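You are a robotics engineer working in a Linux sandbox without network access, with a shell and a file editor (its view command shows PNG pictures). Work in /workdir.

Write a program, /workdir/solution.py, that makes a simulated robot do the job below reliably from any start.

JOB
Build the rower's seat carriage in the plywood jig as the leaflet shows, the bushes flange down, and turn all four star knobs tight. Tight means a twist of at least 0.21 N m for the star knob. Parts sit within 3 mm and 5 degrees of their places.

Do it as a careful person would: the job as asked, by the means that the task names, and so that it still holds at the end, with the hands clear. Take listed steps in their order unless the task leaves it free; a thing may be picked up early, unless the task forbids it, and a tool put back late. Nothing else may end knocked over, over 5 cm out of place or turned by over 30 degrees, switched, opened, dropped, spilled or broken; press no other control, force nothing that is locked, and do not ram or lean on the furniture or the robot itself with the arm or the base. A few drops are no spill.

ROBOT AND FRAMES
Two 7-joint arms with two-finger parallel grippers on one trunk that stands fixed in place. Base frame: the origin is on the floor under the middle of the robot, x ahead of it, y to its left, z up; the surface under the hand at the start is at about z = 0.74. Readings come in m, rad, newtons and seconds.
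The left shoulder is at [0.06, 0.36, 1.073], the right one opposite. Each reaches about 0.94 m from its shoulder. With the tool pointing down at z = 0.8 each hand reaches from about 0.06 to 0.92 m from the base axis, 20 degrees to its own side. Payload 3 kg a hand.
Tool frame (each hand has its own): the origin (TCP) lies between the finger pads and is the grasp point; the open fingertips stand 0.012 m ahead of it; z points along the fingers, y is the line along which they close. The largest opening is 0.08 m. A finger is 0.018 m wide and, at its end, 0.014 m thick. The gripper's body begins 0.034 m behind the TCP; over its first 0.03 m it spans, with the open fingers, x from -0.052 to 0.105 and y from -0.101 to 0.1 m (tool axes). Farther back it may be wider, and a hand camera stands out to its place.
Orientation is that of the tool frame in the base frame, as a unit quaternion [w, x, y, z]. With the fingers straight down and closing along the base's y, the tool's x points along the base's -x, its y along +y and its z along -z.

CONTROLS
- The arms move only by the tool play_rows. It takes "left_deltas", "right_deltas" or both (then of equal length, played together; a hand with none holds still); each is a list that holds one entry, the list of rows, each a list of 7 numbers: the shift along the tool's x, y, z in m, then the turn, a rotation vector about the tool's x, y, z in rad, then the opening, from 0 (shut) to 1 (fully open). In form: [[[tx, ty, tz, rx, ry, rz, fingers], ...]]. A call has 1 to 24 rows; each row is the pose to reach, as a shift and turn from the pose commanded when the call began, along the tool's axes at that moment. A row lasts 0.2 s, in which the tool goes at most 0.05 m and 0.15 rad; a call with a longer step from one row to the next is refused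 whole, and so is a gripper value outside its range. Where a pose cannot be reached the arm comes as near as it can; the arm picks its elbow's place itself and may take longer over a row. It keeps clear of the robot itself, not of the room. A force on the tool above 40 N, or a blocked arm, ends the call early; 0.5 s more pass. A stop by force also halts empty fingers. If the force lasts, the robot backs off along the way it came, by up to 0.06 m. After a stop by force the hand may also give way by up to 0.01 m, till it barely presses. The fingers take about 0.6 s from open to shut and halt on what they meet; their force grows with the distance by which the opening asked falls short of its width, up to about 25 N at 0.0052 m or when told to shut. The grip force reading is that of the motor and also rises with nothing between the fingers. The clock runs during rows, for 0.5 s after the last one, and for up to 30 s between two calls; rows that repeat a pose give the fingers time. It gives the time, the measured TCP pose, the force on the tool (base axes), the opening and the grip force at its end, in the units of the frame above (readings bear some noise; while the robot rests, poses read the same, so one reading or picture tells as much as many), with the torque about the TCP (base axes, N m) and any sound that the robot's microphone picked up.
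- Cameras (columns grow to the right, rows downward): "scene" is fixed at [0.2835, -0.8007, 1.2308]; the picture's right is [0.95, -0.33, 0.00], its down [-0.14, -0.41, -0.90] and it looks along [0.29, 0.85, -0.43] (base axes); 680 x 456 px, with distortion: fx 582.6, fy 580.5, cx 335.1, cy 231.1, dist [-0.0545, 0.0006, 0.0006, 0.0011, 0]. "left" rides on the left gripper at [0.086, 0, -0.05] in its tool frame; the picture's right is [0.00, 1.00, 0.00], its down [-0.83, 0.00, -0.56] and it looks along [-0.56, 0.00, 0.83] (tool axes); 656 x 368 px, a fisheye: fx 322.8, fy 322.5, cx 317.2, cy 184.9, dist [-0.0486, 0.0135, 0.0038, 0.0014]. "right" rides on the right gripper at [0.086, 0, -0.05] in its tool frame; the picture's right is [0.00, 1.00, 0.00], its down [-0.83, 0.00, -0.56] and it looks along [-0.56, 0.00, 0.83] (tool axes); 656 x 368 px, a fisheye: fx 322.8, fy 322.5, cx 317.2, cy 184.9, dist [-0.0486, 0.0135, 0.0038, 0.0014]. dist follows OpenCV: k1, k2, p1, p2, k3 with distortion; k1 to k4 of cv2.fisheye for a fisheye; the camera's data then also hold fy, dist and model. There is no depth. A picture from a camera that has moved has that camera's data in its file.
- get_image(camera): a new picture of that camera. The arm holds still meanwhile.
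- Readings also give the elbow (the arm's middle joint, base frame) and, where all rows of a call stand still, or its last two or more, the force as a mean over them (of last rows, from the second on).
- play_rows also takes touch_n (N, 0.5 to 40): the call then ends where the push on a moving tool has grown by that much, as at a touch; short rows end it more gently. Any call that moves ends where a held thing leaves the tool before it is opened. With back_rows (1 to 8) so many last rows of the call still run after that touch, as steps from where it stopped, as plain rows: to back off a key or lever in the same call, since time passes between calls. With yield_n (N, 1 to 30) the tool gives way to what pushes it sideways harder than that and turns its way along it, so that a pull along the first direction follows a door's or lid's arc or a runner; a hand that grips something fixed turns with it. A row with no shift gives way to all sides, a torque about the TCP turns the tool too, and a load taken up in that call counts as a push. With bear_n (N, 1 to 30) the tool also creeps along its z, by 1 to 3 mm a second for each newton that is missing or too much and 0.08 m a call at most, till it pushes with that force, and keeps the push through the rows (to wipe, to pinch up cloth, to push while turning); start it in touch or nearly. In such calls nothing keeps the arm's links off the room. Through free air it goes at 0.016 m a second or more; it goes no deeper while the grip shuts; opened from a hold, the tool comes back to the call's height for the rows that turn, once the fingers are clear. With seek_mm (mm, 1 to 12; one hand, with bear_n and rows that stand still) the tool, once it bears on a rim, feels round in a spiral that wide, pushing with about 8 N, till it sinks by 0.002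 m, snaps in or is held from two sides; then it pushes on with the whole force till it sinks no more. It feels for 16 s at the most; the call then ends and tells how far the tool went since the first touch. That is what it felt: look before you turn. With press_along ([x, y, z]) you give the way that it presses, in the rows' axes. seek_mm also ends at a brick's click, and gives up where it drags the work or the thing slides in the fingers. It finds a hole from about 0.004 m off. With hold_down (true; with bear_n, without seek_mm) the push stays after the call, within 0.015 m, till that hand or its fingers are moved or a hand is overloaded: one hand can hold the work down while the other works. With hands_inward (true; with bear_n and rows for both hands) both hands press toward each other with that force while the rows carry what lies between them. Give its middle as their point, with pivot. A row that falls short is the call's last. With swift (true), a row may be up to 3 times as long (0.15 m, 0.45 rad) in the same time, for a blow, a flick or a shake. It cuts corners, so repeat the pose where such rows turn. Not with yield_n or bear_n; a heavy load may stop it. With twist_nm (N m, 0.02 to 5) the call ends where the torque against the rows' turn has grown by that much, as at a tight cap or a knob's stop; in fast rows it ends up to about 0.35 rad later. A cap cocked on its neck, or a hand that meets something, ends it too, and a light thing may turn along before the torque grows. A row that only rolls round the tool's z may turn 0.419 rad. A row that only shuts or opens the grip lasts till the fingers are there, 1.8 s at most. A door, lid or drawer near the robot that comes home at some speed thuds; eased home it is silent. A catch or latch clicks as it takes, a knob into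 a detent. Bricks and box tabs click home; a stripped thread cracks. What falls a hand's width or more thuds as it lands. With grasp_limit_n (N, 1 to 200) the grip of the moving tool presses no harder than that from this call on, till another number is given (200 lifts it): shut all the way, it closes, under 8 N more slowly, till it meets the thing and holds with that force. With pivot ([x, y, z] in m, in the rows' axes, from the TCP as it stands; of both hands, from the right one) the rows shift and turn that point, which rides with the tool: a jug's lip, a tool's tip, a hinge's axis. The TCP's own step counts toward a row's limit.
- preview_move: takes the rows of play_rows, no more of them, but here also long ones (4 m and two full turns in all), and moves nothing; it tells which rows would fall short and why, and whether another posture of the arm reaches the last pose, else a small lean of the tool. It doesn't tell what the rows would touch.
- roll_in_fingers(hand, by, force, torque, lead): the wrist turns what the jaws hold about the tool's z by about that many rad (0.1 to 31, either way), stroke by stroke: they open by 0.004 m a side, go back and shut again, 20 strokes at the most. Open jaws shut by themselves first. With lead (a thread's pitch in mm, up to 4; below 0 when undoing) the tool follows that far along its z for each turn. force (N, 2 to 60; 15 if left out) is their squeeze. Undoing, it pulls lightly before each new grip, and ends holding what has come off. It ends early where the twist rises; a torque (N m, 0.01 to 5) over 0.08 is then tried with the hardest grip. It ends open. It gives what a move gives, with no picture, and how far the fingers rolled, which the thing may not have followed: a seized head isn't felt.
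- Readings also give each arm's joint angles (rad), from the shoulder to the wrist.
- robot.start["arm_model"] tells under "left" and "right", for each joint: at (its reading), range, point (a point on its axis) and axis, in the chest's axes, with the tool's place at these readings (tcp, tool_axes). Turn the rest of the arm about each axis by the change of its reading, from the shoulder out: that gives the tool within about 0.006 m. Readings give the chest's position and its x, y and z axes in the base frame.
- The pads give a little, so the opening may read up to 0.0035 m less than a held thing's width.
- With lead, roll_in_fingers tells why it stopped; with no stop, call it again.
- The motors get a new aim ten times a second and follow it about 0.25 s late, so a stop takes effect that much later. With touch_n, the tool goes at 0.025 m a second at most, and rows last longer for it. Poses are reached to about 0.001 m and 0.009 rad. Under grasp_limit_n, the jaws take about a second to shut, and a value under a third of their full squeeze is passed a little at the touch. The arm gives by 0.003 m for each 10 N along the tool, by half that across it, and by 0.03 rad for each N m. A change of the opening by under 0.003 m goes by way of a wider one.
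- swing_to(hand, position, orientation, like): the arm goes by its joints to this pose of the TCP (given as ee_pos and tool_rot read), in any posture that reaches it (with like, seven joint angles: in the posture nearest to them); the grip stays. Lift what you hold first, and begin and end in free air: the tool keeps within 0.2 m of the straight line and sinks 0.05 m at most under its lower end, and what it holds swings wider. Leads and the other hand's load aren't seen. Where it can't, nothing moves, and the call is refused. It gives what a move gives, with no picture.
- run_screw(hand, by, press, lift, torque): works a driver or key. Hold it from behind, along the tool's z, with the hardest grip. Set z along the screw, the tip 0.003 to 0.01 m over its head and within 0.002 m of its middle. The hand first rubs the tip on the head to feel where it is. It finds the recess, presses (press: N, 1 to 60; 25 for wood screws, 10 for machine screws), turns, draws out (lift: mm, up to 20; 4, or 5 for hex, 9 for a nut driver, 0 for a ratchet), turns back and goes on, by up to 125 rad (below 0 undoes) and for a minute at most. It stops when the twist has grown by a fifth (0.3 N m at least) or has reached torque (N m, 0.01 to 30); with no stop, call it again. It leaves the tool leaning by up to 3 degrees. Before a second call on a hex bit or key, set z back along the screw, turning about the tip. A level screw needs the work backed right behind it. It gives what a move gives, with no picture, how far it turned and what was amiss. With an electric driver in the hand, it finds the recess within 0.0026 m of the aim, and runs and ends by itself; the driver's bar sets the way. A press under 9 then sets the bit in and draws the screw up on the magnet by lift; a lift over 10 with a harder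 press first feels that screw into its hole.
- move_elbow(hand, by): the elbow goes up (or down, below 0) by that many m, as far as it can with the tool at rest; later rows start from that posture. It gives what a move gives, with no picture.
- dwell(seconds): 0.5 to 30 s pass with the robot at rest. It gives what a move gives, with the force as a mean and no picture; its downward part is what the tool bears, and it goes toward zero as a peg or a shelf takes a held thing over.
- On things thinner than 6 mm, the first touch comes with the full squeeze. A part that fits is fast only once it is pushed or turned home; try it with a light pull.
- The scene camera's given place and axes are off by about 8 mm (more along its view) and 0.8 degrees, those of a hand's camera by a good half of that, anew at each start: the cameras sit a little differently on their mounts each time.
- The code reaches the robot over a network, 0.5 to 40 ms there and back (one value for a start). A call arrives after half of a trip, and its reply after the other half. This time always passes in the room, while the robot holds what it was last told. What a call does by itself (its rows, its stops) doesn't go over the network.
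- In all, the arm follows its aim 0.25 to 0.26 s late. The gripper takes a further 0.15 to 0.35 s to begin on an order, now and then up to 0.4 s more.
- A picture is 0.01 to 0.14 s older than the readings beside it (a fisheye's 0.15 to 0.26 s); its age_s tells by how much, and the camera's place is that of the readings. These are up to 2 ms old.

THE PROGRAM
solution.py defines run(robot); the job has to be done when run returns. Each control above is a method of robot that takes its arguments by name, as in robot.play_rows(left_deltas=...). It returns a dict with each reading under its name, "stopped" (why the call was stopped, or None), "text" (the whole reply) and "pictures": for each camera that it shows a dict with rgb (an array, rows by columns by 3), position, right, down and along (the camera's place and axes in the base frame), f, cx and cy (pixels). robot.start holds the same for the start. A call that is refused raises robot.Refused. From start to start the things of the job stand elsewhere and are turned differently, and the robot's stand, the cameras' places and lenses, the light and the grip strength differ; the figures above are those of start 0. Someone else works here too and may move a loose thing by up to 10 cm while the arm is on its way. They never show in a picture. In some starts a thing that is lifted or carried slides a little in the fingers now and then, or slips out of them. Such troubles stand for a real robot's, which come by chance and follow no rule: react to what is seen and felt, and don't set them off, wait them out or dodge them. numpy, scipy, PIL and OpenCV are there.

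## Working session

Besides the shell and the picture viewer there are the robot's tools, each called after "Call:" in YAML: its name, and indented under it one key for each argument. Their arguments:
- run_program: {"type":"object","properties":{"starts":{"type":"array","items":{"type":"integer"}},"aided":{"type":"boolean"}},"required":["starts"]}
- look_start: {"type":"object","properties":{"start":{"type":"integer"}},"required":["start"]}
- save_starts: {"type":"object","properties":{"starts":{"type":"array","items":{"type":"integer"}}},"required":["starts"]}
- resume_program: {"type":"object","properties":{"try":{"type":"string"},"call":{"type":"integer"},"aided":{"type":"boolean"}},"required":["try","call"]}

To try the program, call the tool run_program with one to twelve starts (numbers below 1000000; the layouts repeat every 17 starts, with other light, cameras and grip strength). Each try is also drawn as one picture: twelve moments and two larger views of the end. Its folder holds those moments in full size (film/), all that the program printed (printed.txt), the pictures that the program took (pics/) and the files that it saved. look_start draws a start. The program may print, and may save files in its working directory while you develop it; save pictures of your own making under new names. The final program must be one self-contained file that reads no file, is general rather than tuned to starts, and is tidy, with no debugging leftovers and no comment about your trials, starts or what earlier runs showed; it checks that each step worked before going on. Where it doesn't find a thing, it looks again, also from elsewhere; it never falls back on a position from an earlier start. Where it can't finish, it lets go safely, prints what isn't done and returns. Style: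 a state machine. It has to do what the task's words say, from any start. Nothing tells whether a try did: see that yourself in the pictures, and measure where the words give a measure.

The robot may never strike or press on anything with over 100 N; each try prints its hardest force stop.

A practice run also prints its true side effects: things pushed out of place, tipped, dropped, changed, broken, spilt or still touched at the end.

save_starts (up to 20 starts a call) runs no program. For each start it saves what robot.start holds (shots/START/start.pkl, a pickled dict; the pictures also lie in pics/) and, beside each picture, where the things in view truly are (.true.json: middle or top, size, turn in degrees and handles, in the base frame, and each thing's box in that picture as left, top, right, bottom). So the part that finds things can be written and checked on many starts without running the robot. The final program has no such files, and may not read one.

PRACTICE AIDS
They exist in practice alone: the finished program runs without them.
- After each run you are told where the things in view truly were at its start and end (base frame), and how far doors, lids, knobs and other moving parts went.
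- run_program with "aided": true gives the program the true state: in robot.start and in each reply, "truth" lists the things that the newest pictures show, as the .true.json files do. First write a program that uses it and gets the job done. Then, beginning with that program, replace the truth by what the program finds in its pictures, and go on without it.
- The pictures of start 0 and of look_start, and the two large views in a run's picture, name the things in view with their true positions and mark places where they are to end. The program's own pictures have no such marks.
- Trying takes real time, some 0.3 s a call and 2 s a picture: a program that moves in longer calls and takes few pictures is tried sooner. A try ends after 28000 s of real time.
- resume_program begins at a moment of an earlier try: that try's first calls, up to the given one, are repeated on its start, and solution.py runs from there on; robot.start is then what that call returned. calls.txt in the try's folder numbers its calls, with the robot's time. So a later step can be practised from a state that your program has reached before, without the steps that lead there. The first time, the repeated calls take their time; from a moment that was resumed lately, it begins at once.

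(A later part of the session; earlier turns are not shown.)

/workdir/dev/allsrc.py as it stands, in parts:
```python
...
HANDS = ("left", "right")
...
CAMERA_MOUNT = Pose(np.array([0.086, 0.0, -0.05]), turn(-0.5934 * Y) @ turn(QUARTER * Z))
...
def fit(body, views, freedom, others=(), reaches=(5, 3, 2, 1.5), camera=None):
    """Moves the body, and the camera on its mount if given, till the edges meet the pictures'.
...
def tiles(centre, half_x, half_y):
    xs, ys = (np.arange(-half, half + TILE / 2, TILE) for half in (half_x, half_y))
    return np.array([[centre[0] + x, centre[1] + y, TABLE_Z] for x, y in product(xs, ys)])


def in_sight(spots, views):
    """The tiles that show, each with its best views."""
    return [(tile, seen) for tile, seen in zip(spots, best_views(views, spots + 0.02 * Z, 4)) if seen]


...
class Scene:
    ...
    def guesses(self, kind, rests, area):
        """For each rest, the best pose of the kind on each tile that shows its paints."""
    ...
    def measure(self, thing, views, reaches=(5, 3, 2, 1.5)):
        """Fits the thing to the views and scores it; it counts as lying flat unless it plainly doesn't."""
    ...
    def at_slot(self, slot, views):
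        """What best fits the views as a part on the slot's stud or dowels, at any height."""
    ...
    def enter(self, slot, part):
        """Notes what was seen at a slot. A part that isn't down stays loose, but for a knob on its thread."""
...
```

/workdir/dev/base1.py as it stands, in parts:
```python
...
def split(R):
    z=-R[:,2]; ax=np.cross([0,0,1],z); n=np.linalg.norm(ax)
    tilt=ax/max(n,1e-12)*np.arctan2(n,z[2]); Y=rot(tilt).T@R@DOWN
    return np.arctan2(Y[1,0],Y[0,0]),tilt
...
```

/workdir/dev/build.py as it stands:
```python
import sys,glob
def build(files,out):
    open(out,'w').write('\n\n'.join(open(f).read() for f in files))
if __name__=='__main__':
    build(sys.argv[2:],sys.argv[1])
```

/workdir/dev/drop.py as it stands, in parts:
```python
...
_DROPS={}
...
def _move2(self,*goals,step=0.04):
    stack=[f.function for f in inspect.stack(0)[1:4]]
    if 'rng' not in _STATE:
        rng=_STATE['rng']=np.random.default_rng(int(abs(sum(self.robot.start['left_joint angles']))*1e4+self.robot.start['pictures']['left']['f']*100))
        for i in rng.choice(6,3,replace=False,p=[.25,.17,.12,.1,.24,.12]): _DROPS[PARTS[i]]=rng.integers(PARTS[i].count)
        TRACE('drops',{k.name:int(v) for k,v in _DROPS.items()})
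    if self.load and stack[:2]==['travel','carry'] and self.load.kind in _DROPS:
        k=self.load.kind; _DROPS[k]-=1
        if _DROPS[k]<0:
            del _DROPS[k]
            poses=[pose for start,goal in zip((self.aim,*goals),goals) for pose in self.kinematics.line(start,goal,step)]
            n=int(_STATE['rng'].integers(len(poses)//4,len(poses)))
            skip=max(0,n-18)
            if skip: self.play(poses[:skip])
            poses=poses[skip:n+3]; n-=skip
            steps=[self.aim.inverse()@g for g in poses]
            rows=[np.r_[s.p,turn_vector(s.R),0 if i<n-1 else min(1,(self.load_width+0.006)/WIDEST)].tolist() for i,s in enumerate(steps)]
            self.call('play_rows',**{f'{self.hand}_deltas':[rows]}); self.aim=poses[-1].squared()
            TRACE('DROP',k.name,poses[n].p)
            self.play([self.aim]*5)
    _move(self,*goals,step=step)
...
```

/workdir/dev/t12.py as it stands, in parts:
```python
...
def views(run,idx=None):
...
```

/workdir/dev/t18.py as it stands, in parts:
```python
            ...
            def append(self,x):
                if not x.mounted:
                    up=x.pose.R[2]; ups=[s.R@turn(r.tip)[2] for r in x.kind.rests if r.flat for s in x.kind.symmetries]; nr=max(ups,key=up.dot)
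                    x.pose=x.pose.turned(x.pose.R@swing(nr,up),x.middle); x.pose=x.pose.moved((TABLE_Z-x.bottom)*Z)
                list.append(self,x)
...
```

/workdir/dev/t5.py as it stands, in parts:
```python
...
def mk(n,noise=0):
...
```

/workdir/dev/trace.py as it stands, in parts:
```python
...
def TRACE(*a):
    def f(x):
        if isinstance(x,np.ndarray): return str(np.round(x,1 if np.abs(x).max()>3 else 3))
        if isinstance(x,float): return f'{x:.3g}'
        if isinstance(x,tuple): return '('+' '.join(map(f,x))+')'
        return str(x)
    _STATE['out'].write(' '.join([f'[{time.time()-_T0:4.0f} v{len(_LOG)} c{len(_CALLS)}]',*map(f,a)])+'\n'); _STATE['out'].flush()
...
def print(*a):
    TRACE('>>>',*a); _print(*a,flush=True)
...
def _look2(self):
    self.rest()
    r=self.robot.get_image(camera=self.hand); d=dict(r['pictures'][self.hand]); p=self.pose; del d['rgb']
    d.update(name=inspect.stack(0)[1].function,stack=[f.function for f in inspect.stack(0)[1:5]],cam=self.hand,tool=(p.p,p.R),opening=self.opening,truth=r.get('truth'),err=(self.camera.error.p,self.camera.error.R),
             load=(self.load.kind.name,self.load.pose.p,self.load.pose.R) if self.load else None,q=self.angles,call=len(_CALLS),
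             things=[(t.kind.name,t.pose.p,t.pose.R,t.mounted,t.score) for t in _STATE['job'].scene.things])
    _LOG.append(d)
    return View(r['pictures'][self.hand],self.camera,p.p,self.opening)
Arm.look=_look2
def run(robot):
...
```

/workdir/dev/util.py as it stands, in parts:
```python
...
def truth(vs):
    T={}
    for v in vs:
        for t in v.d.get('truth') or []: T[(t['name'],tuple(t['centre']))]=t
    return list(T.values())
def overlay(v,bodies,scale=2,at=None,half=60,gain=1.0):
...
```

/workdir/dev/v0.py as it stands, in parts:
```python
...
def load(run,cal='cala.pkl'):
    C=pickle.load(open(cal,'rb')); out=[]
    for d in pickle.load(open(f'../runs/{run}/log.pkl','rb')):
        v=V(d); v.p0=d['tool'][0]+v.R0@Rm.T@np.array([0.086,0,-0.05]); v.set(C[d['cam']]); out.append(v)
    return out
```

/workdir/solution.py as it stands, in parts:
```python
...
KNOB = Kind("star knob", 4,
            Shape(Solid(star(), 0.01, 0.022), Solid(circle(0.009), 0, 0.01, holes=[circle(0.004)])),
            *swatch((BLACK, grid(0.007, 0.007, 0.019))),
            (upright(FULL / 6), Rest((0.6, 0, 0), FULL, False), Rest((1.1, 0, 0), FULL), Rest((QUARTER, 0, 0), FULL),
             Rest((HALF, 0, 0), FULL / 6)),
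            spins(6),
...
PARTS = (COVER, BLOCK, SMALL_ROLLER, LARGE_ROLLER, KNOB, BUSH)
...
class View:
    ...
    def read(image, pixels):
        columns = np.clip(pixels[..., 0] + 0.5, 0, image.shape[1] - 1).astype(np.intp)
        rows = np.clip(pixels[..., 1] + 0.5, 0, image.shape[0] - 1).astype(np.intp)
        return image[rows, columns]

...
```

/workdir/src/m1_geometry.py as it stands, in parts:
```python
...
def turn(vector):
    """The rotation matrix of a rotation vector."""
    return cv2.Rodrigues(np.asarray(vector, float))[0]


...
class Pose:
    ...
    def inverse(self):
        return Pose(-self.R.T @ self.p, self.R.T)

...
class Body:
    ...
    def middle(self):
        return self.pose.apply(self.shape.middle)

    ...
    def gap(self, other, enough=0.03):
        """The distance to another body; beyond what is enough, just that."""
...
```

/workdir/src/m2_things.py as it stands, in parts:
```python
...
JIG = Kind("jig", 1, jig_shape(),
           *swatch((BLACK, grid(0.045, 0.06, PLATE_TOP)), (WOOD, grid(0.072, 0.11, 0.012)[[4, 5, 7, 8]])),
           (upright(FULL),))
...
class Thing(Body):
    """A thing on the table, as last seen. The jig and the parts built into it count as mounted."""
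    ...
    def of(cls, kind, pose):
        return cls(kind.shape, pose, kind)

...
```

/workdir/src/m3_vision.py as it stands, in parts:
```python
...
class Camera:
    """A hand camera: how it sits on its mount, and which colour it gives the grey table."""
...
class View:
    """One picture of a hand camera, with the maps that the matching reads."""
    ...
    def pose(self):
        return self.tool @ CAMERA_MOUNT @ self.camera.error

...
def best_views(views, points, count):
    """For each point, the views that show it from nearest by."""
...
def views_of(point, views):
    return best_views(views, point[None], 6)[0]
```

```bash
cd /workdir; python3 - <<'EOF'
s=open('dev/drop.py').read()
a=s.index("        for i in rng.choice"); b=s.index("            poses=[pose for start")
s=s[:a]+'''        _DROPS[KNOB]=list(rng.permutation([1]*5+[0]*3))
        k=PARTS[rng.choice([0,1,2,3,5])]; _DROPS[k]=list(rng.permutation([1]+[0]*(k.count-1)))
        TRACE('drops',{k.name:list(map(int,v)) for k,v in _DROPS.items()})
    if self.load and stack[:2]==['travel','carry'] and _DROPS.get(self.load.kind):
        k=self.load.kind
        if _DROPS[k].pop(0):
'''+s[b:]
open('dev/drop2.py','w').write(s)
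EOF
cat dev/drop2.py | sed -n 4,20p | cut -c1-150; python3 dev/build.py solution.py src/m*.py dev/trace.py dev/drop2.py; python3 -c "import ast;ast.parse(open('solution.py').read())"; rm -rf dev/src_v6; cp -r src dev/src_v6
```

```text
def _move2(self,*goals,step=0.04):
    stack=[f.function for f in inspect.stack(0)[1:4]]
    if 'rng' not in _STATE:
        rng=_STATE['rng']=np.random.default_rng(int(abs(sum(self.robot.start['left_joint angles']))*1e4+self.robot.start['pictures']['left']['f']*100)
        _DROPS[KNOB]=list(rng.permutation([1]*5+[0]*3))
        k=PARTS[rng.choice([0,1,2,3,5])]; _DROPS[k]=list(rng.permutation([1]+[0]*(k.count-1)))
        TRACE('drops',{k.name:list(map(int,v)) for k,v in _DROPS.items()})
    if self.load and stack[:2]==['travel','carry'] and _DROPS.get(self.load.kind):
        k=self.load.kind
        if _DROPS[k].pop(0):
            poses=[pose for start,goal in zip((self.aim,*goals),goals) for pose in self.kinematics.line(start,goal,step)]
            n=int(_STATE['rng'].integers(len(poses)//4,len(poses)))
            skip=max(0,n-18)
            if skip: self.play(poses[:skip])
            poses=poses[skip:n+3]; n-=skip
            steps=[self.aim.inverse()@g for g in poses]
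            rows=[np.r_[s.p,turn_vector(s.R),0 if i<n-1 else min(1,(self.load_width+0.006)/WIDEST)].tolist() for i,s in enumerate(steps)]
```

Call:
run_program:
  starts: [71,72,73,74,75,76,77,78,79,80,81,82]
  aided: true

```text
start 71: the simulator could not run this start; take another

start 72: the simulator could not run this start; take another

start 73: the simulator could not run this start; take another

start 74: the simulator could not run this start; take another

start 75: the simulator could not run this start; take another

start 76: the simulator could not run this start; take another

start 77: the simulator could not run this start; take another

start 78: the simulator could not run this start; take another

start 79: the program ran to its end; ended at 708 s after 519 calls; force stops 0; side effects: none; picture: runs/021_start79/film.png
truly, at the start (base frame, m): flanged bush middle [0.582, 0.16, 0.766], turned -146.0 degrees; large roller middle [0.442, -0.492, 0.764], turned -77.0 degrees; flanged bush middle [0.818, 0.289, 0.766], turned -32.0 degrees; large roller middle [0.756, -0.011, 0.764], turned 97.0 degrees; flanged bush middle [0.448, 0.085, 0.766], turned -120.0 degrees; small roller middle [0.673, -0.418, 0.764], turned 69.0 degrees; flanged bush middle [0.734, 0.072, 0.766], turned 32.0 degrees; small roller middle [0.541, -0.34, 0.764], turned -177.0 degrees; seat block middle [0.432, 0.205, 0.766], turned -104.0 degrees; cover plate middle [0.685, -0.245, 0.759], turned 173.0 degrees; star knob middle [0.507, 0.235, 0.751], turned -9.0 degrees; star knob middle [0.691, 0.284, 0.76], turned -169.0 degrees; star knob middle [0.776, 0.197, 0.751], turned 138.0 degrees; star knob middle [0.495, -0.04, 0.751], turned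 -108.0 degrees; peg board middle [0.67, 0.295, 0.752], turned -90.0 degrees; plate rest middle [0.693, -0.319, 0.746], turned -100.0 degrees
truly, at the end (base frame, m): flanged bush middle [0.635, -0.075, 0.788], turned -126.0 degrees; large roller middle [0.442, -0.492, 0.764], turned -77.0 degrees; flanged bush middle [0.781, 0.203, 0.761], turned -21.0 degrees; large roller middle [0.756, -0.011, 0.764], turned 97.0 degrees; flanged bush middle [0.635, 0.076, 0.788], turned -143.0 degrees; small roller middle [0.673, -0.418, 0.764], turned 69.0 degrees; flanged bush middle [0.569, 0.048, 0.788], turned -34.0 degrees; small roller middle [0.541, -0.34, 0.764], turned -177.0 degrees; seat block middle [0.432, 0.205, 0.766], turned -104.0 degrees; cover plate middle [0.685, -0.245, 0.759], turned 173.0 degrees; star knob middle [0.507, 0.235, 0.751], turned -9.0 degrees; star knob middle [0.691, 0.284, 0.76], turned -169.0 degrees; star knob middle [0.774, 0.181, 0.754], turned 137.0 degrees; star knob middle [0.419, -0.041, 0.751], turned -67.0 degrees; peg board middle [0.67, 0.295, 0.752], turned -90.0 degrees
In carry: the bush left the fingers.
No bush can be picked as things stand.
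No bush can be picked as things stand.
No bush can be picked as things stand.
No bush can be picked as things stand.
Not done: bush, large roller, large roller, small roller, small roller, seat block, cover plate, star knob, star knob, star knob, star knob.
end 995 708.1 troubles 1

start 80: the simulator could not run this start; take another

start 81: the simulator could not run this start; take another

start 82: the simulator could not run this start; take another
```

```bash
cd /workdir; ls -la runs | tail -16; ls -la runs/021_start71 runs/021_start79 | head -30; free -m; df -h /workdir /tmp | cat; grep -v " off \|elbow\| now " runs/021_start79/trace.txt | tail -32 | cut -c1-260
```

```text
drwxr-xr-x  2 agent agent 4096 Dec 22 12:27 019_start68
drwxr-xr-x  2 agent agent 4096 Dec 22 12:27 019_start69
drwxr-xr-x  2 agent agent 4096 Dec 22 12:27 019_start70
drwxr-xr-x  2 agent agent 4096 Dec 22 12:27 020_start69
drwxr-xr-x  4 agent agent 4096 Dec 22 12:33 021_start71
drwxr-xr-x  4 agent agent 4096 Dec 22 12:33 021_start72
drwxr-xr-x  4 agent agent 4096 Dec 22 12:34 021_start73
drwxr-xr-x  4 agent agent 4096 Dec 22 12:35 021_start74
drwxr-xr-x  4 agent agent 4096 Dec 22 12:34 021_start75
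drwxr-xr-x  4 agent agent 4096 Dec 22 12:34 021_start76
drwxr-xr-x  4 agent agent 4096 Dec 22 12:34 021_start77
drwxr-xr-x  4 agent agent 4096 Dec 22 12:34 021_start78
drwxr-xr-x  4 agent agent 4096 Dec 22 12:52 021_start79
drwxr-xr-x  4 agent agent 4096 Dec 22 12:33 021_start80
drwxr-xr-x  4 agent agent 4096 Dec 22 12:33 021_start81
drwxr-xr-x  4 agent agent 4096 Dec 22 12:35 021_start82
runs/021_start71:
total 224
drwxr-xr-x  4 agent agent  4096 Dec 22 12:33 .
drwxr-xr-x 96 agent agent  4096 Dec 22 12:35 ..
drwxr-xr-x  2 agent agent 69632 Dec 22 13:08 .link
drwxr-xr-x  2 agent agent 20480 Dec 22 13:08 pics
-rw-r--r--  1 agent agent   289 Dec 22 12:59 printed.txt
-rw-r--r--  1 agent agent 96951 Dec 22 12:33 solution.py
-rw-r--r--  1 agent agent 17295 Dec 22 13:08 trace.txt

runs/021_start79:
total 2880
drwxr-xr-x  4 agent agent    4096 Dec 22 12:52 .
drwxr-xr-x 96 agent agent    4096 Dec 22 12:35 ..
-rw-r--r--  1 agent agent  836318 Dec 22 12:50 calls.pkl
-rw-r--r--  1 agent agent   10550 Jan  1  1970 calls.txt
drwxr-xr-x  2 agent agent    4096 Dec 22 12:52 film
-rw-r--r--  1 agent agent 1523140 Jan  1  1970 film.png
-rw-r--r--  1 agent agent  436971 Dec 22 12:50 log.pkl
drwxr-xr-x  2 agent agent   12288 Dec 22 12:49 pics
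-rw-r--r--  1 agent agent     359 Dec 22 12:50 printed.txt
-rw-r--r--  1 agent agent   96951 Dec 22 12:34 solution.py
-rw-r--r--  1 agent agent    6266 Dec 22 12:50 trace.txt
               total        used        free      shared  buff/cache   available
Mem:            3984         374        3441          13         415        3610
Swap:              0           0           0
Filesystem      Size  Used Avail Use% Mounted on
/dev/vda        252G  3.0G   79G   4% /
/dev/vda        252G  3.0G   79G   4% /
[ 395 v47 c195] inspect bush [ 0.146  0.331 -1.22 ] 0.688
[ 402 v49 c201] approach bush [0.733 0.072 0.766] 0.583 0.645 0.521
[ 408 v49 c209] grasp left (0.614 [-0.  0.  0.]) margin 0.012 False [-0.469 -0.     0.102] 0.0136
[ 421 v50 c219] load [0.    0.    0.088] 0.77
[ 432 v50 c227] felt [0.398 0.295 0.24 ]
[ 437 v51 c232] inspect bush [0.226 0.373 0.005] 0.689
[ 444 v53 c238] approach bush [0.582 0.16  0.766] 0.701 0.567 0.836
[ 454 v53 c254] grasp left (-0.878 [0. 0. 0.]) margin 0.012 False [ 0.417 -0.    -0.298] 0.0138
[ 463 v54 c261] load [ 0.     0.    -0.015] 0.781
[ 472 v54 c266] felt [ 0.628 -0.264  0.041]
[ 477 v55 c271] inspect bush [0.117 0.095 0.865] 0.713
[ 483 v57 c277] approach bush [0.817 0.289 0.766] 0.605 0.573 0.637
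[ 493 v57 c292] grasp left (-0.013 [0. 0. 0.]) margin 0.012 False [-0.728 -0.    -0.7  ] 0.013
[ 497 v57 c294] >>> In carry: the bush left the fingers.
[ 554 v75 c352] follow jig [-0.19  -0.304  0.   ] 0.707 [0.694] [0.686]
[ 554 v75 c352] slot bush [ 0.  -0.2  6.1] 0.213
[ 612 v75 c352] survey 18 (leaflet [ 0.922 -0.001  0.873] 0.7) (cover plate [ 0.685 -0.245  0.759] 0.834) (star knob [0.773 0.179 0.753] 0.496) missing ['plate rest', 'bush']
[ 612 v75 c352] >>> No bush can be picked as things stand.
[ 679 v93 c407] follow jig [-0.063 -0.636  0.   ] 0.705 [0.698] [0.672]
[ 679 v93 c407] slot bush [0.034 0.141 1.176] 0.181
[ 717 v93 c407] survey 18 (leaflet [ 0.922 -0.001  0.873] 0.704) (cover plate [ 0.685 -0.245  0.759] 0.834) (star knob [0.774 0.179 0.753] 0.508) missing ['plate rest', 'bush']
[ 717 v93 c407] >>> No bush can be picked as things stand.
[ 768 v111 c462] follow jig [-0.288 -0.481  0.   ] 0.864 [0.703] [0.692]
[ 768 v111 c462] slot bush [-0.  -0.   4.5] 0.216
[ 854 v111 c462] survey 18 (leaflet [ 0.922 -0.001  0.873] 0.704) (cover plate [ 0.685 -0.245  0.759] 0.832) (star knob [0.774 0.18  0.753] 0.479) missing ['plate rest', 'bush']
[ 854 v111 c462] >>> No bush can be picked as things stand.
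[ 910 v129 c517] follow jig [-0.079 -0.368  0.   ] 0.441 [0.695] [0.686]
[ 910 v129 c517] slot bush [ 0.  -0.1  3.3] 0.212
[ 982 v129 c517] survey 18 (leaflet [ 0.922 -0.004  0.873] 0.733) (cover plate [ 0.685 -0.245  0.759] 0.846) (star knob [0.774 0.179 0.753] 0.472) missing ['plate rest', 'bush']
[ 982 v129 c517] >>> No bush can be picked as things stand.
[ 995 v129 c519] >>> Not done: bush, large roller, large roller, small roller, small roller, seat block, cover plate, star knob, star knob, star knob, star knob.
[ 995 v129 c519] >>> end 995 708 troubles 1
```

```bash
cd /workdir; for d in runs/021_start*; do echo "$d $(stat -c %y $d/trace.txt | cut -c12-19) $(tail -1 $d/trace.txt | cut -c1-110) | drops $(grep -c DROP $d/trace.txt) knobs done $(grep -c 'inspect star' $d/trace.txt)"; cat $d/printed.txt | sed 's/^/      /' | cut -c1-140; done; ps aux | head -20 | cut -c1-160
```

```text
runs/021_start71 13:08:24 [2079 v241 c1255] approach star knob [0.649 0.216 0.751] 0.84 0.746 0.935 | drops 6 knobs done 3
      In carry: the bush left the fingers.
      In carry: the star knob left the fingers.
      In carry: the star knob left the fingers.
      In carry: the star knob left the fingers.
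      In carry: the star knob left the fingers.
      In carry: the star knob left the fingers.
      In carry: the star knob left the fingers.
runs/021_start72 13:08:26 [2076 v256 c1318] approach star knob [ 0.411 -0.035  0.751] 0.854 0.844 0.864 | drops 5 knobs done 2
      In grasp: the bush left the fingers.
      In carry: the seat block left the fingers.
      In set_down: the seat block left the fingers.
      In carry: the star knob left the fingers.
      In carry: the star knob left the fingers.
      In carry: the star knob left the fingers.
      In carry: the star knob left the fingers.
runs/021_start73 13:07:46 [1999 v206 c1150] roll [-0.74   0.18   2.892] ['fingers rolled: 19.024', 'strokes: 7'] | drops 5 knobs done 2
      In carry: the small roller left the fingers.
      In carry: the star knob left the fingers.
      In carry: the star knob left the fingers.
      In carry: the star knob left the fingers.
      In carry: the star knob left the fingers.
runs/021_start74 13:08:43 [2020 v206 c1146] survey 17 (leaflet [ 0.925 -0.084  0.872] 0.793) (star knob [0.796 0.067 0.753] 0.518) missi | drops 5 knobs done 3
      In carry: the small roller left the fingers.
      In carry: the star knob left the fingers.
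      In carry: the star knob left the fingers.
      In carry: the star knob left the fingers.
      In carry: the star knob left the fingers.
runs/021_start75 13:08:27 [2046 v245 c1263] off [ 1.  -2.1  3.3] {} | drops 6 knobs done 2
      In carry: the large roller left the fingers.
      The large roller is no longer where it was.
      In grasp: the large roller left the fingers.
      In carry: the star knob left the fingers.
      In carry: the star knob left the fingers.
      In carry: the star knob left the fingers.
      In carry: the star knob left the fingers.
      In carry: the star knob left the fingers.
runs/021_start76 13:08:01 [2014 v234 c1194] >>> In carry: the star knob left the fingers. | drops 6 knobs done 3
      In carry: the bush left the fingers.
      The large roller is no longer where it was.
      In grasp: the cover plate left the fingers.
      In carry: the star knob left the fingers.
      In carry: the star knob left the fingers.
      In carry: the star knob left the fingers.
      In carry: the star knob left the fingers.
      In carry: the star knob left the fingers.
runs/021_start77 13:08:28 [2009 v248 c1325] off [ 3.6  2.7 -2.5] {} | drops 5 knobs done 2
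      In grasp: the small roller left the fingers.
      In carry: the seat block left the fingers.
      In grasp: the star knob left the fingers.
      In carry: the star knob left the fingers.
      The star knob is no longer where it was.
      In carry: the star knob left the fingers.
      In carry: the star knob left the fingers.
      In carry: the star knob left the fingers.
runs/021_start78 13:08:23 [2006 v224 c1151] grasp right (0.395 [-0.  0.  0.]) margin 0.012 False [ 0.044 -0.    -0.2  ] 0.028 | drops 6 knobs done 3
      The bush is no longer where it was.
      In carry: the large roller left the fingers.
      In carry: the star knob left the fingers.
      In carry: the star knob left the fingers.
      In carry: the star knob left the fingers.
      In carry: the star knob left the fingers.
      In carry: the star knob left the fingers.
runs/021_start79 12:50:59 [ 995 v129 c519] >>> end 995 708 troubles 1 | drops 0 knobs done 0
      In carry: the bush left the fingers.
      No bush can be picked as things stand.
      No bush can be picked as things stand.
      No bush can be picked as things stand.
      No bush can be picked as things stand.
      Not done: bush, large roller, large roller, small roller, small roller, seat block, cover plate, star knob, star knob, star knob, star
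      end 995 708.1 troubles 1
runs/021_start80 13:08:26 [2080 v244 c1233]   now 0.108 [ 0.332  0.565  0.204  1.859 -0.162  0.616 -2.176] [0.634 0.026 0.87 ] 2.04e+03 | drops 6 knobs done 3
      In grasp: the fingers shut to 0.000 m, not on the large roller.
      In carry: the small roller left the fingers.
      In carry: the star knob left the fingers.
      In carry: the star knob left the fingers.
      In carry: the star knob left the fingers.
      In carry: the star knob left the fingers.
      In carry: the star knob left the fingers.
runs/021_start81 13:08:32 [2082 v213 c1086] >>> No star knob can be picked as things stand. | drops 5 knobs done 3
      In carry: the cover plate left the fingers.
      In carry: the star knob left the fingers.
      In carry: the star knob left the fingers.
      In carry: the star knob left the fingers.
      In carry: the star knob left the fingers.
      No star knob can be picked as things stand.
      No star knob can be picked as things stand.
runs/021_start82 13:08:10 [1985 v248 c1300] sought [-1.  -0.9  6.8] True | drops 5 knobs done 2
      In carry: the large roller left the fingers.
      In grasp: the fingers shut to 0.000 m, not on the small roller.
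      In carry: the seat block left the fingers.
      In carry: the star knob left the fingers.
      In carry: the star knob left the fingers.
      In carry: the star knob left the fingers.
      In carry: the star knob left the fingers.
USER       PID %CPU %MEM    VSZ   RSS TTY      STAT START   TIME COMMAND
root         1  1.1  0.3  65596 13048 ?        S<Ll 12:26   0:29 /process_api --firecracker-init --addr 0.0.0.0:2024 --max-ws-buffer-size 32768 --block-local-co
root         2  0.0  0.0      0     0 ?        S    12:26   0:00 [kthreadd]
root         3  0.0  0.0      0     0 ?        S    12:26   0:00 [pool_workqueue_release]
root         4  0.0  0.0      0     0 ?        I<   12:26   0:00 [kworker/R-rcu_gp]
root         5  0.0  0.0      0     0 ?        I<   12:26   0:00 [kworker/R-sync_wq]
root         6  0.0  0.0      0     0 ?        I<   12:26   0:00 [kworker/R-kvfree_rcu_reclaim]
root         7  0.0  0.0      0     0 ?        I<   12:26   0:00 [kworker/R-slub_flushwq]
root         8  0.0  0.0      0     0 ?        I<   12:26   0:00 [kworker/R-netns]
root        10  0.0  0.0      0     0 ?        I<   12:26   0:00 [kworker/0:0H-kblockd]
root        13  0.0  0.0      0     0 ?        I<   12:26   0:00 [kworker/R-mm_percpu_wq]
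root        14  0.0  0.0      0     0 ?        S    12:26   0:00 [ksoftirqd/0]
root        15  0.0  0.0      0     0 ?        I    12:26   0:00 [rcu_preempt]
root        16  0.0  0.0      0     0 ?        S    12:26   0:00 [rcu_exp_par_gp_kthread_worker/0]
root        17  0.0  0.0      0     0 ?        S    12:26   0:00 [rcu_exp_gp_kthread_worker]
root        18  0.0  0.0      0     0 ?        S    12:26   0:00 [migration/0]
root        19  0.0  0.0      0     0 ?        I<   12:26   0:00 [kworker/R-vmap_drain]
root        20  0.0  0.0      0     0 ?        I<   12:26   0:00 [kworker/R-vmap_drain_helpers]
root        21  0.0  0.0      0     0 ?        S    12:26   0:00 [cpuhp/0]
root        22  0.0  0.0      0     0 ?        S    12:26   0:00 [cpuhp/1]
```

```bash
cd /workdir/dev; cat > t22.py <<'EOF'
from t12 import *
a=57
L,vs=views('021_start79',range(a,a+18)); g=[vs[i] for i in range(a,a+18)]
at=np.array([0.778,0.195,0.757]); bv=best_views(g,at[None],6)[0]
print([x for x in truth(g) if np.linalg.norm(np.array(x['centre'])-at)<0.04])
cv2.imwrite('m.png',np.vstack([np.hstack([overlay(v,[],4,at,48,1.3) for v in bv[i:i+3]]) for i in (0,3)]))
EOF
python3 t22.py | cut -c1-900
```

```text
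[{'name': 'flanged bush', 'centre': [0.781, 0.203, 0.761], 'size': [0.022, 0.022, 0.052], 'yaw': -21.0, 'tilt': 64, 'foot_top_z': [0.736, 0.786]}, {'name': 'star knob', 'centre': [0.774, 0.181, 0.754], 'size': [0.032, 0.029, 0.022], 'yaw': 137.0, 'tilt': 27, 'foot_top_z': [0.735, 0.772]}]
```

View /workdir/dev/m.png

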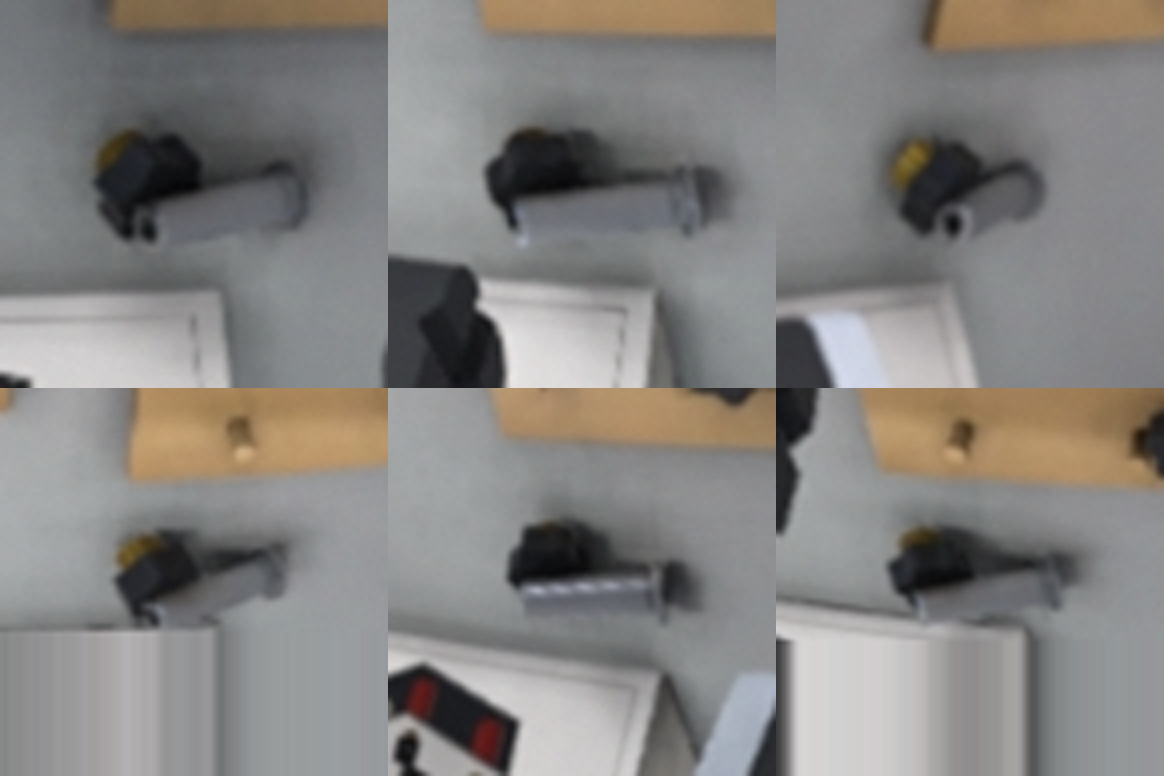

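```bash
cd /workdir; grep -v " off \|elbow\| now \|slot\|follow" runs/021_start81/trace.txt | tail -22 | cut -c1-220; grep -h "jig" runs/021_start81/trace.txt | head -2; ls runs/021_start81/pics | tail -3; cat runs/021_start81/pics/$(ls runs/021_start81/pics | grep json | tail -1) | head -c 900; echo; ls runs/021_start81/.link | head -3; grep -h "survey.*star knob" runs/021_start*/trace.txt | sed 's/(leaflet[^)]*)//; s/(jig[^)]*)//; s/(cover[^)]*)//' | cut -c1-150
```

```text
[1536 v153 c832] approach star knob [0.459 0.337 0.751] 0.82 0.798 0.843
[1546 v153 c848] grasp left (-0.241 [-0.  0.  0.]) margin 0.012 False [ 0.001 -0.    -0.201] 0.0281
[1554 v154 c853] load [-0.    -0.     0.155] 0.403
[1563 v154 c861] felt [ 0.4 -0.4  7.2]
[1600 v154 c862] sought [ 0.  -0.3  7.2] False
[1686 v154 c863] roll [-0.3 -0.5  4.9] ['fingers rolled: 19.024', 'strokes: 7']
[1769 v154 c864] roll [-0.351 -0.19   2.239] ['fingers rolled: 15.708', 'strokes: 6']
[1798 v154 c865] roll [-0.251 -0.59   2.039] ['fingers rolled: 0.035', 'strokes: 2', 'stopped: the twist at the wrist rose to the torque asked for']
[1808 v155 c872] inspect star knob [-0.2   -0.12  -0.161] 0.837
[1813 v157 c878] approach star knob [0.793 0.433 0.751] 0.781 0.786 0.775
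[1821 v157 c891] grasp left (0.0741 [-0.  0.  0.]) margin 0.012 False [-0.755  0.     0.102] 0.0281
[1826 v157 c893] DROP star knob [0.624 0.148 0.89 ]
[1827 v157 c894] >>> In carry: the star knob left the fingers.
[1897 v175 c952] survey 18 (jig [0.607 0.1   0.783] 0.318) (leaflet [0.906 0.085 0.873] 0.765) (star knob [0.64  0.131 0.829] 0.315) missing []
[1918 v177 c959] approach star knob [0.64  0.132 0.829] 0.304 0.306 0.303
[1924 v177 c970] grasp left (0.932 [-0.  0.  0.]) margin 0.002 False [-0.314  0.    -0.594] 0.0314
[1927 v177 c972] DROP star knob [0.607 0.095 0.89 ]
[1927 v177 c973] >>> In carry: the star knob left the fingers.
[1999 v195 c1031] survey 18 (jig [0.607 0.1   0.783] 0.318) (leaflet [0.907 0.086 0.873] 0.781) missing ['star knob']
[1999 v195 c1031] >>> No star knob can be picked as things stand.
[2082 v213 c1086] survey 18 (jig [0.607 0.1   0.783] 0.318) (leaflet [0.906 0.085 0.873] 0.803) missing ['star knob']
[2082 v213 c1086] >>> No star knob can be picked as things stand.
[  57 v11 c35] jig [0.607 0.1   0.74 ] [-0.     0.     0.001] [0.678] 10
[ 105 v21 c69] jig [0.607 0.1   0.74 ] [-0.  0.  0.] [0.676] 10
995_right.png
998_right.json
998_right.png
{"position": [0.2661, 0.0388, 1.0573], "right": [-0.0021, 1.0, -0.0001], "down": [0.9416, 0.002, 0.3368], "along": [0.3368, 0.0005, -0.9416], "f": 322.8, "cx": 317.2, "cy": 184.9, "fy": 322.5, "dist": [-0.0486, 0.0135, 0.0038, 0.0014], "model": "fisheye", "age_s": 0.236}
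answer0
answer1
answer10
[1067 v163 c842] survey 18  (star knob [0.51  0.145 0.753] 0.708) missing []
[1434 v187 c967] survey 18  (star knob [0.51  0.145 0.753] 0.663) missing []
[1525 v207 c1048] survey 18  (star knob [0.51  0.145 0.753] 0.695) missing []
[1602 v227 c1130] survey 18  (star knob [0.509 0.145 0.753] 0.714) missing []
[1240 v178 c939] survey 18   (star knob [0.538 0.35  0.751] 0.74) missing []
[1323 v198 c1020] survey 18   (star knob [0.538 0.349 0.751] 0.762) missing []
[1669 v222 c1133] survey 18   (star knob [0.538 0.349 0.751] 0.745) missing []
[1979 v246 c1257] survey 18   (star knob [0.538 0.349 0.751] 0.764) missing ['star knob']
[ 379 v39 c127] survey 18   (star knob [0.66  0.254 0.753] 0.659) (bush [0.712 0.236 0.749] 0.491) missing ['plate rest']
[1158 v135 c795] survey 18  (star knob [0.536 0.319 0.753] 0.717) missing []
[1240 v155 c868] survey 18  (star knob [0.536 0.319 0.753] 0.693) missing []
[1315 v175 c948] survey 18  (star knob [0.536 0.319 0.753] 0.675) missing []
[1893 v203 c1117] survey 18  (star knob [0.536 0.318 0.753] 0.704) missing []
[2020 v206 c1146] survey 17  (star knob [0.796 0.067 0.753] 0.518) missing []
[1208 v173 c908] survey 18  (star knob [0.673 0.07  0.767] 0.636) missing []
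[1293 v193 c988] survey 18  (star knob [0.673 0.07  0.767] 0.644) missing []
[1369 v213 c1067] survey 18  (star knob [0.673 0.07  0.767] 0.624) missing []
[2023 v245 c1262] survey 18  (star knob [0.673 0.07  0.767] 0.646) (star knob [ 0.403 -0.095  0.754] 0.634) missing []
[ 955 v144 c722] survey 18  (star knob [0.377 0.032 0.753] 0.656) missing []
[1063 v164 c800] survey 18  (star knob [0.376 0.032 0.753] 0.672) (star knob [0.575 0.364 0.754] 0.645) missing []
[1145 v184 c876] survey 18  (star knob [0.376 0.032 0.753] 0.645) (star knob [0.575 0.364 0.754] 0.643) missing []
[1249 v208 c980] survey 18  (star knob [0.575 0.363 0.754] 0.654) missing []
[1227 v171 c910] survey 18  (star knob [0.402 0.017 0.754] 0.672) missing []
[1605 v197 c1049] survey 18  (star knob [0.403 0.017 0.754] 0.653) (star knob [0.807 0.134 0.751] 0.613) missing []
[1938 v229 c1226] survey 18  (star knob [0.807 0.134 0.751] 0.632) missing []
[1505 v170 c883] survey 18  (star knob [0.643 0.209 0.753] 0.614) missing []
[ 612 v75 c352] survey 18   (star knob [0.773 0.179 0.753] 0.496) missing ['plate rest', 'bush']
[ 717 v93 c407] survey 18   (star knob [0.774 0.179 0.753] 0.508) missing ['plate rest', 'bush']
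[ 854 v111 c462] survey 18   (star knob [0.774 0.18  0.753] 0.479) missing ['plate rest', 'bush']
[ 982 v129 c517] survey 18   (star knob [0.774 0.179 0.753] 0.472) missing ['plate rest', 'bush']
[1740 v200 c1034] survey 18   (star knob [0.743 0.094 0.753] 0.709) missing []
[1819 v220 c1115] survey 18   (star knob [0.743 0.094 0.753] 0.727) missing []
[1888 v240 c1196] survey 18   (star knob [0.743 0.094 0.753] 0.726) missing []
[1897 v175 c952] survey 18   (star knob [0.64  0.131 0.829] 0.315) missing []
[1999 v195 c1031] survey 18   missing ['star knob']
[2082 v213 c1086] survey 18   missing ['star knob']
[1077 v166 c855] survey 18  (star knob [ 0.774 -0.162  0.751] 0.646) missing []
[1424 v190 c974] survey 18  (star knob [ 0.774 -0.162  0.751] 0.648) missing []
[1787 v214 c1102] survey 18  (star knob [ 0.777 -0.163  0.751] 0.597) (star knob [ 0.752 -0.184  0.751] 0.598) missing []
[1955 v245 c1268] survey 17  (star knob [ 0.777 -0.163  0.751] 0.664) missing []
```

```bash
cd /workdir/dev; python3 - <<'EOF'
s=open('trace.py').read()
s=s.replace("    _LOG.append(d)\n","    _LOG.append(d)\n    if len(_LOG)%10==0: pickle.dump(_LOG,open('log.pkl','wb'))\n")
open('trace.py','w').write(s)
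EOF
cat > t23.py <<'EOF'
from t12 import *
import json,re
def rebuild(run,idx,knobs=True):
    fs=sorted((f for f in glob.glob(f'/workdir/runs/{run}/pics/*.png') if not os.path.basename(f).startswith('000')),key=lambda f:int(os.path.basename(f).split('_')[0]))
    cams={h:Camera() for h in HANDS}; vs={}
    for i in sorted(set(range(21))|set(idx)):
        d=json.load(open(fs[i][:-3]+'json')); d['rgb']=cv2.imread(fs[i])[...,::-1]; h=d['cam']=fs[i].split('_')[-1][:-4]
        R=Rotation.from_matrix(np.array([d['right'],d['down'],d['along']]).T).as_matrix()
        vs[i]=v=View(d,cams[h],(Pose(np.array(d['position']),R)@CAMERA_MOUNT.inverse()).p,0.08); v.d=d
        if os.path.exists(fs[i][:-3]+'true.json'): d['truth']=json.load(open(fs[i][:-3]+'true.json'))
    l=[l for l in open(f'/workdir/runs/{run}/trace.txt') if '] jig' in l][-1]; p,r=(np.array(x.split(),float) for x in re.findall(r'\[([^\]]*)\]',l)[1:3])
    jig=Thing.of(JIG,Pose(p,turn(r))); jig.mounted=True
    for h in HANDS: fit(jig,[vs[i] for i in range(1,21) if vs[i].d['cam']==h],[0.01,0.01,0.001,1e-4,1e-4,0.05],camera=cams[h],reaches=(20,14,10,6,4,3,2,2,1.5,1.5))
    job=mk(0); sc=job.scene; sc.things=[jig]; g=[vs[i] for i in idx]
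    for s in job.slots:
        if s.kind is KNOB: s.tight=True; sc.enter(s,sc.at_slot(s,views_of(jig.pose.p,g)))
        else: s.part=Thing.of(s.kind,jig.pose@Pose(s.place)); s.part.mounted=True; sc.things.append(s.part)
    return job,g
if __name__=='__main__':
    rows=[]
    for run,a in (('021_start81',157),('021_start81',177),('021_start72',228)):
        job,g=rebuild(run,range(a,a+18)); sc=job.scene; at=sc.jig.pose.p+0.07*Z
        print(run,a,sc.jig.pose.p,[bool(s.part) for s in job.slots[-4:]])
        rows.append(np.hstack([overlay(v,[],1.5,at,110,1.6) for v in views_of(at,g)[:4]]))
    cv2.imwrite('m.png',np.vstack(rows))
EOF
python3 t23.py; grep DROP ../runs/021_start72/trace.txt | tail -1
```

```text
021_start81 157 [0.6061 0.1006 0.7399] [True, True, True, False]
021_start81 177 [0.6061 0.1006 0.7399] [True, True, True, False]
021_start72 228 [0.6072 0.05   0.7402] [True, True, False, False]
[1909 v228 c1198] DROP star knob [0.569 0.098 0.866]
```

View /workdir/dev/m.png

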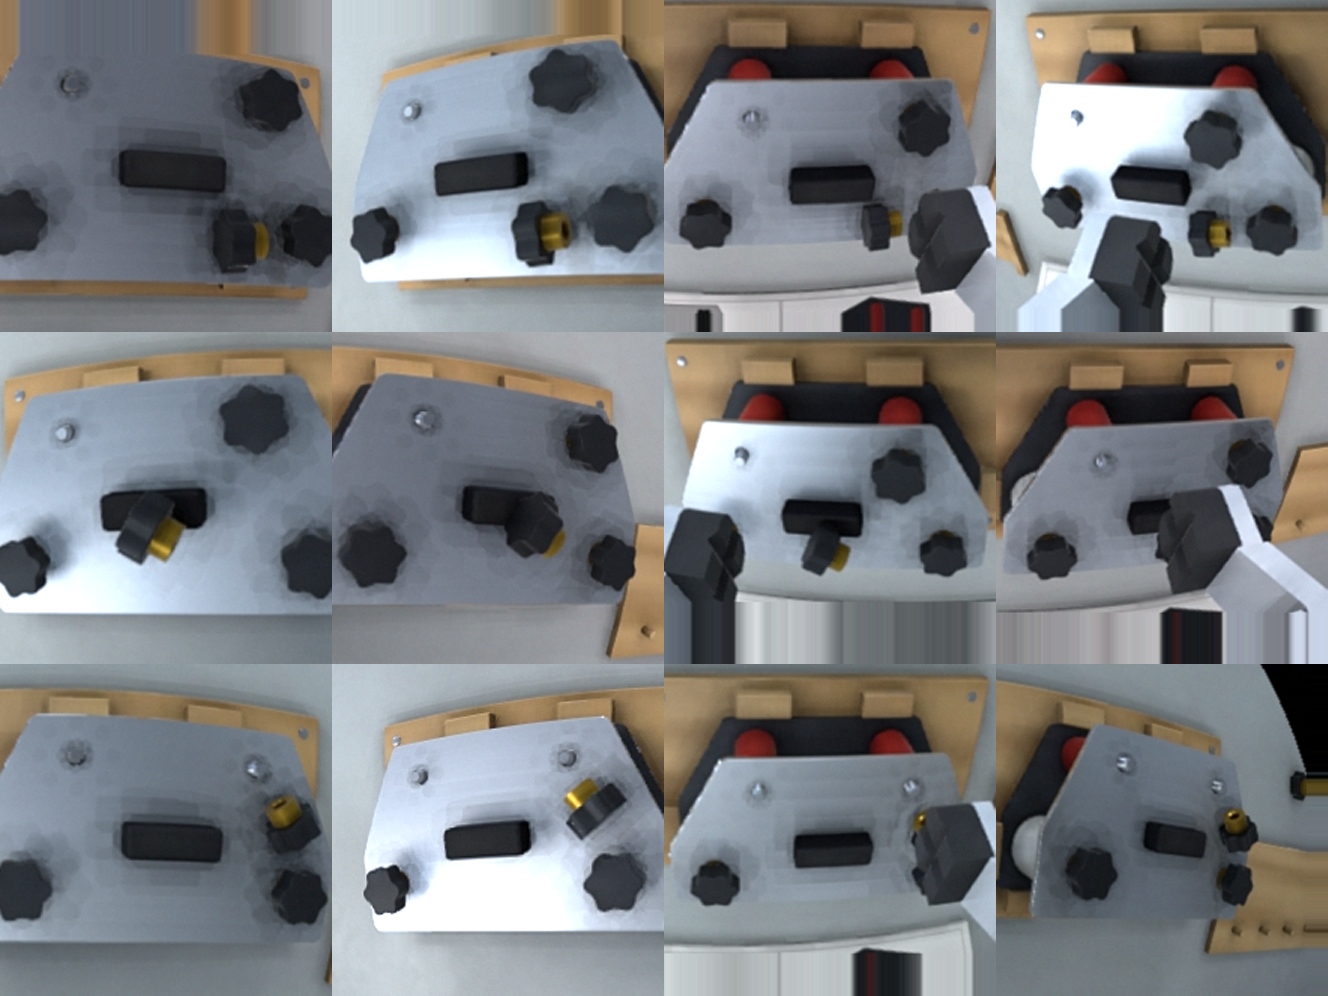

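```bash
cd /workdir/dev; cat > t24.py <<'EOF'
from t23 import *
for run,a in (('021_start81',157),('021_start81',177),('021_start72',228)):
    job,g=rebuild(run,range(a,a+18)); sc=job.scene
    area=in_sight(tiles(sc.jig.pose.p+0.015*X,0.12,0.165),g); t=time.time()
    gs=sorted(sc.guesses(KNOB,KNOB.rests,area),key=lambda t:-t.score); print(run,a,len(gs),f'{time.time()-t:.0f}s')
    for t in gs[:14]:
        s=t.score; m=t.middle; up=t.pose.R[:,2]; sc.measure(t,g,(4,3,2,1.5)); print('  ',round(s,2),m.round(3),up.round(2),'->',t.middle.round(4),t.pose.R[:,2].round(2),round(t.score,3),'gap',round(min(t.gap(o) for o in sc.things)*1000,1))
EOF
python3 t24.py
```

```text
021_start81 157 80 6s
   0.35 [0.639 0.026 0.832] [-0.55  0.11  0.83] -> [0.6367 0.0248 0.8287] [-0.46  0.04  0.89] 0.563 gap -4.9
   0.33 [0.636 0.219 0.766] [ 0. -1.  0.] -> [0.6359 0.22   0.7662] [ 0.02 -1.   -0.  ] 0.193 gap -5.0
   0.33 [0.576 0.153 0.832] [-0.48 -0.3   0.83] -> [0.5738 0.1517 0.831 ] [-0.51 -0.16  0.84] 0.239 gap -4.9
   0.32 [0.634 0.027 0.829] [0. 0. 1.] -> [0.6338 0.0247 0.8289] [ 0. -0.  1.] 0.796 gap -5.6
   0.31 [0.64  0.026 0.832] [-0.54 -0.17  0.83] -> [0.6368 0.0264 0.8277] [-0.33 -0.15  0.93] 0.579 gap -4.9
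   0.3 [0.568 0.143 0.829] [0. 0. 1.] -> [0.5684 0.1473 0.8289] [0. 0. 1.] 0.767 gap -5.7
   0.29 [0.636 0.027 0.829] [0. 0. 1.] -> [0.6338 0.0247 0.8289] [0. 0. 1.] 0.778 gap -5.6
   0.29 [0.634 0.219 0.766] [ 0. -1.  0.] -> [0.6359 0.22   0.7662] [ 0.02 -1.   -0.  ] 0.192 gap -5.0
   0.28 [0.608 0.089 0.829] [0. 0. 1.] -> [0.6094 0.0876 0.8289] [0. 0. 1.] 0.175 gap -8.0
   0.27 [0.64  0.028 0.831] [-0.75 -0.48  0.45] -> [0.638  0.0286 0.8311] [-0.74 -0.49  0.45] 0.368 gap -5.7
   0.27 [0.646 0.138 0.832] [ 0.25 -0.97  0.  ] -> [0.6452 0.137  0.8325] [ 0.1  -0.99 -0.06] 0.271 gap -1.6
   0.27 [0.646 0.127 0.831] [-0.52  0.72  0.45] -> [0.6435 0.1267 0.8311] [-0.59  0.67  0.45] 0.26 gap -0.0
   0.27 [0.644 0.129 0.832] [-0.51  0.24  0.83] -> [0.6424 0.1307 0.8297] [-0.49  0.16  0.85] 0.359 gap -2.0
   0.27 [0.612 0.085 0.832] [-0.51  0.24  0.83] -> [0.6103 0.085  0.8292] [-0.49  0.21  0.84] 0.218 gap -8.4
021_start81 177 57 7s
   0.41 [0.639 0.178 0.832] [-0.39 -0.41  0.83] -> [0.638  0.1763 0.8276] [-0.35 -0.27  0.9 ] 0.524 gap -5.0
   0.4 [0.57  0.147 0.829] [0. 0. 1.] -> [0.5685 0.1472 0.8289] [0. 0. 1.] 0.782 gap -5.6
   0.39 [0.637 0.033 0.832] [-0.14 -0.55  0.83] -> [0.638  0.0304 0.8297] [-0.11 -0.36  0.92] 0.244 gap -5.9
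   0.39 [0.569 0.155 0.832] [ 0.14 -0.55  0.83] -> [0.568  0.1519 0.8286] [ 0.05 -0.43  0.9 ] 0.47 gap -4.9
   0.31 [0.636 0.029 0.829] [0. 0. 1.] -> [0.6338 0.0248 0.8289] [0. 0. 1.] 0.705 gap -5.2
   0.3 [0.636 0.175 0.829] [0. 0. 1.] -> [0.6345 0.174  0.8289] [0. 0. 1.] 0.787 gap -5.6
   0.29 [0.608 0.087 0.829] [0. 0. 1.] -> [0.609  0.0893 0.8289] [0. 0. 1.] 0.187 gap -8.0
   0.29 [0.638 0.027 0.832] [-0.51  0.24  0.83] -> [0.6353 0.0233 0.8304] [-0.42  0.38  0.82] 0.438 gap -5.9
   0.29 [0.641 0.032 0.831] [-0.61 -0.65  0.45] -> [0.6415 0.0294 0.8283] [-0.65 -0.62  0.44] 0.265 gap -5.7
   0.29 [0.643 0.174 0.831] [-0.81  0.38  0.45] -> [0.6382 0.1728 0.8311] [-0.77  0.46  0.45] 0.445 gap -5.8
   0.28 [0.572 0.158 0.831] [ 0.   -0.89  0.45] -> [0.5726 0.155  0.8311] [ 0.09 -0.89  0.45] 0.148 gap -5.4
   0.28 [0.639 0.171 0.832] [-0.56 -0.04  0.83] -> [0.6369 0.1736 0.8295] [-0.44 -0.02  0.9 ] 0.552 gap -5.7
   0.28 [0.606 0.087 0.832] [ 0.48 -0.3   0.83] -> [0.6071 0.0876 0.8314] [ 0.41 -0.34  0.85] 0.142 gap -8.1
   0.28 [0.572 0.163 0.832] [ 0. -1.  0.] -> [0.5717 0.1608 0.8322] [ 0.02 -1.   -0.  ] 0.124 gap -6.0
021_start72 228 47 5s
   0.42 [ 0.642 -0.026  0.832] [-0.56 -0.04  0.83] -> [ 0.6379 -0.0256  0.8284] [-0.32  0.02  0.95] 0.617 gap -5.8
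   0.39 [0.642 0.124 0.832] [-0.56 -0.04  0.83] -> [0.6398 0.1245 0.8289] [-0.49  0.08  0.87] 0.509 gap -5.8
   0.36 [0.637 0.122 0.829] [0. 0. 1.] -> [0.6348 0.1248 0.8292] [0. 0. 1.] 0.737 gap -4.9
   0.35 [ 0.637 -0.028  0.829] [0. 0. 1.] -> [ 0.635  -0.0257  0.8292] [0. 0. 1.] 0.75 gap -5.1
   0.35 [ 0.64  -0.026  0.832] [-0.56 -0.04  0.83] -> [ 0.6379 -0.0256  0.8287] [-0.38  0.04  0.92] 0.567 gap -6.0
   0.34 [0.609 0.04  0.829] [0. 0. 1.] -> [0.6087 0.0368 0.8292] [ 0. -0.  1.] 0.193 gap -8.0
   0.33 [0.637 0.17  0.767] [ 0. -1.  0.] -> [0.6353 0.1713 0.7665] [ 0. -1.  0.] 0.245 gap -4.2
   0.32 [0.639 0.124 0.832] [-0.48 -0.3   0.83] -> [0.6369 0.1256 0.8299] [-0.35 -0.36  0.86] 0.488 gap -5.6
   0.31 [ 0.638 -0.035  0.831] [-0.11  0.88  0.45] -> [ 0.6352 -0.0304  0.8314] [-0.27  0.85  0.45] 0.336 gap -5.9
   0.3 [0.611 0.062 0.832] [-0.48 -0.3   0.83] -> [0.6116 0.0607 0.8315] [-0.4  -0.38  0.83] 0.183 gap -8.2
   0.3 [0.635 0.17  0.767] [ 0. -1.  0.] -> [0.6353 0.1713 0.7665] [ 0.01 -1.   -0.  ] 0.246 gap -4.2
   0.3 [0.644 0.172 0.767] [-0.13  0.99  0.  ] -> [0.6454 0.1731 0.7665] [-0.01  1.    0.  ] 0.274 gap -4.7
   0.29 [ 0.642 -0.028  0.831] [-0.89 -0.06  0.45] -> [ 0.6405 -0.0249  0.8282] [-0.82 -0.08  0.57] 0.482 gap -5.9
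   0.29 [0.609 0.06  0.829] [0. 0. 1.] -> [0.6079 0.0584 0.8292] [ 0. -0.  1.] 0.259 gap -8.0
```

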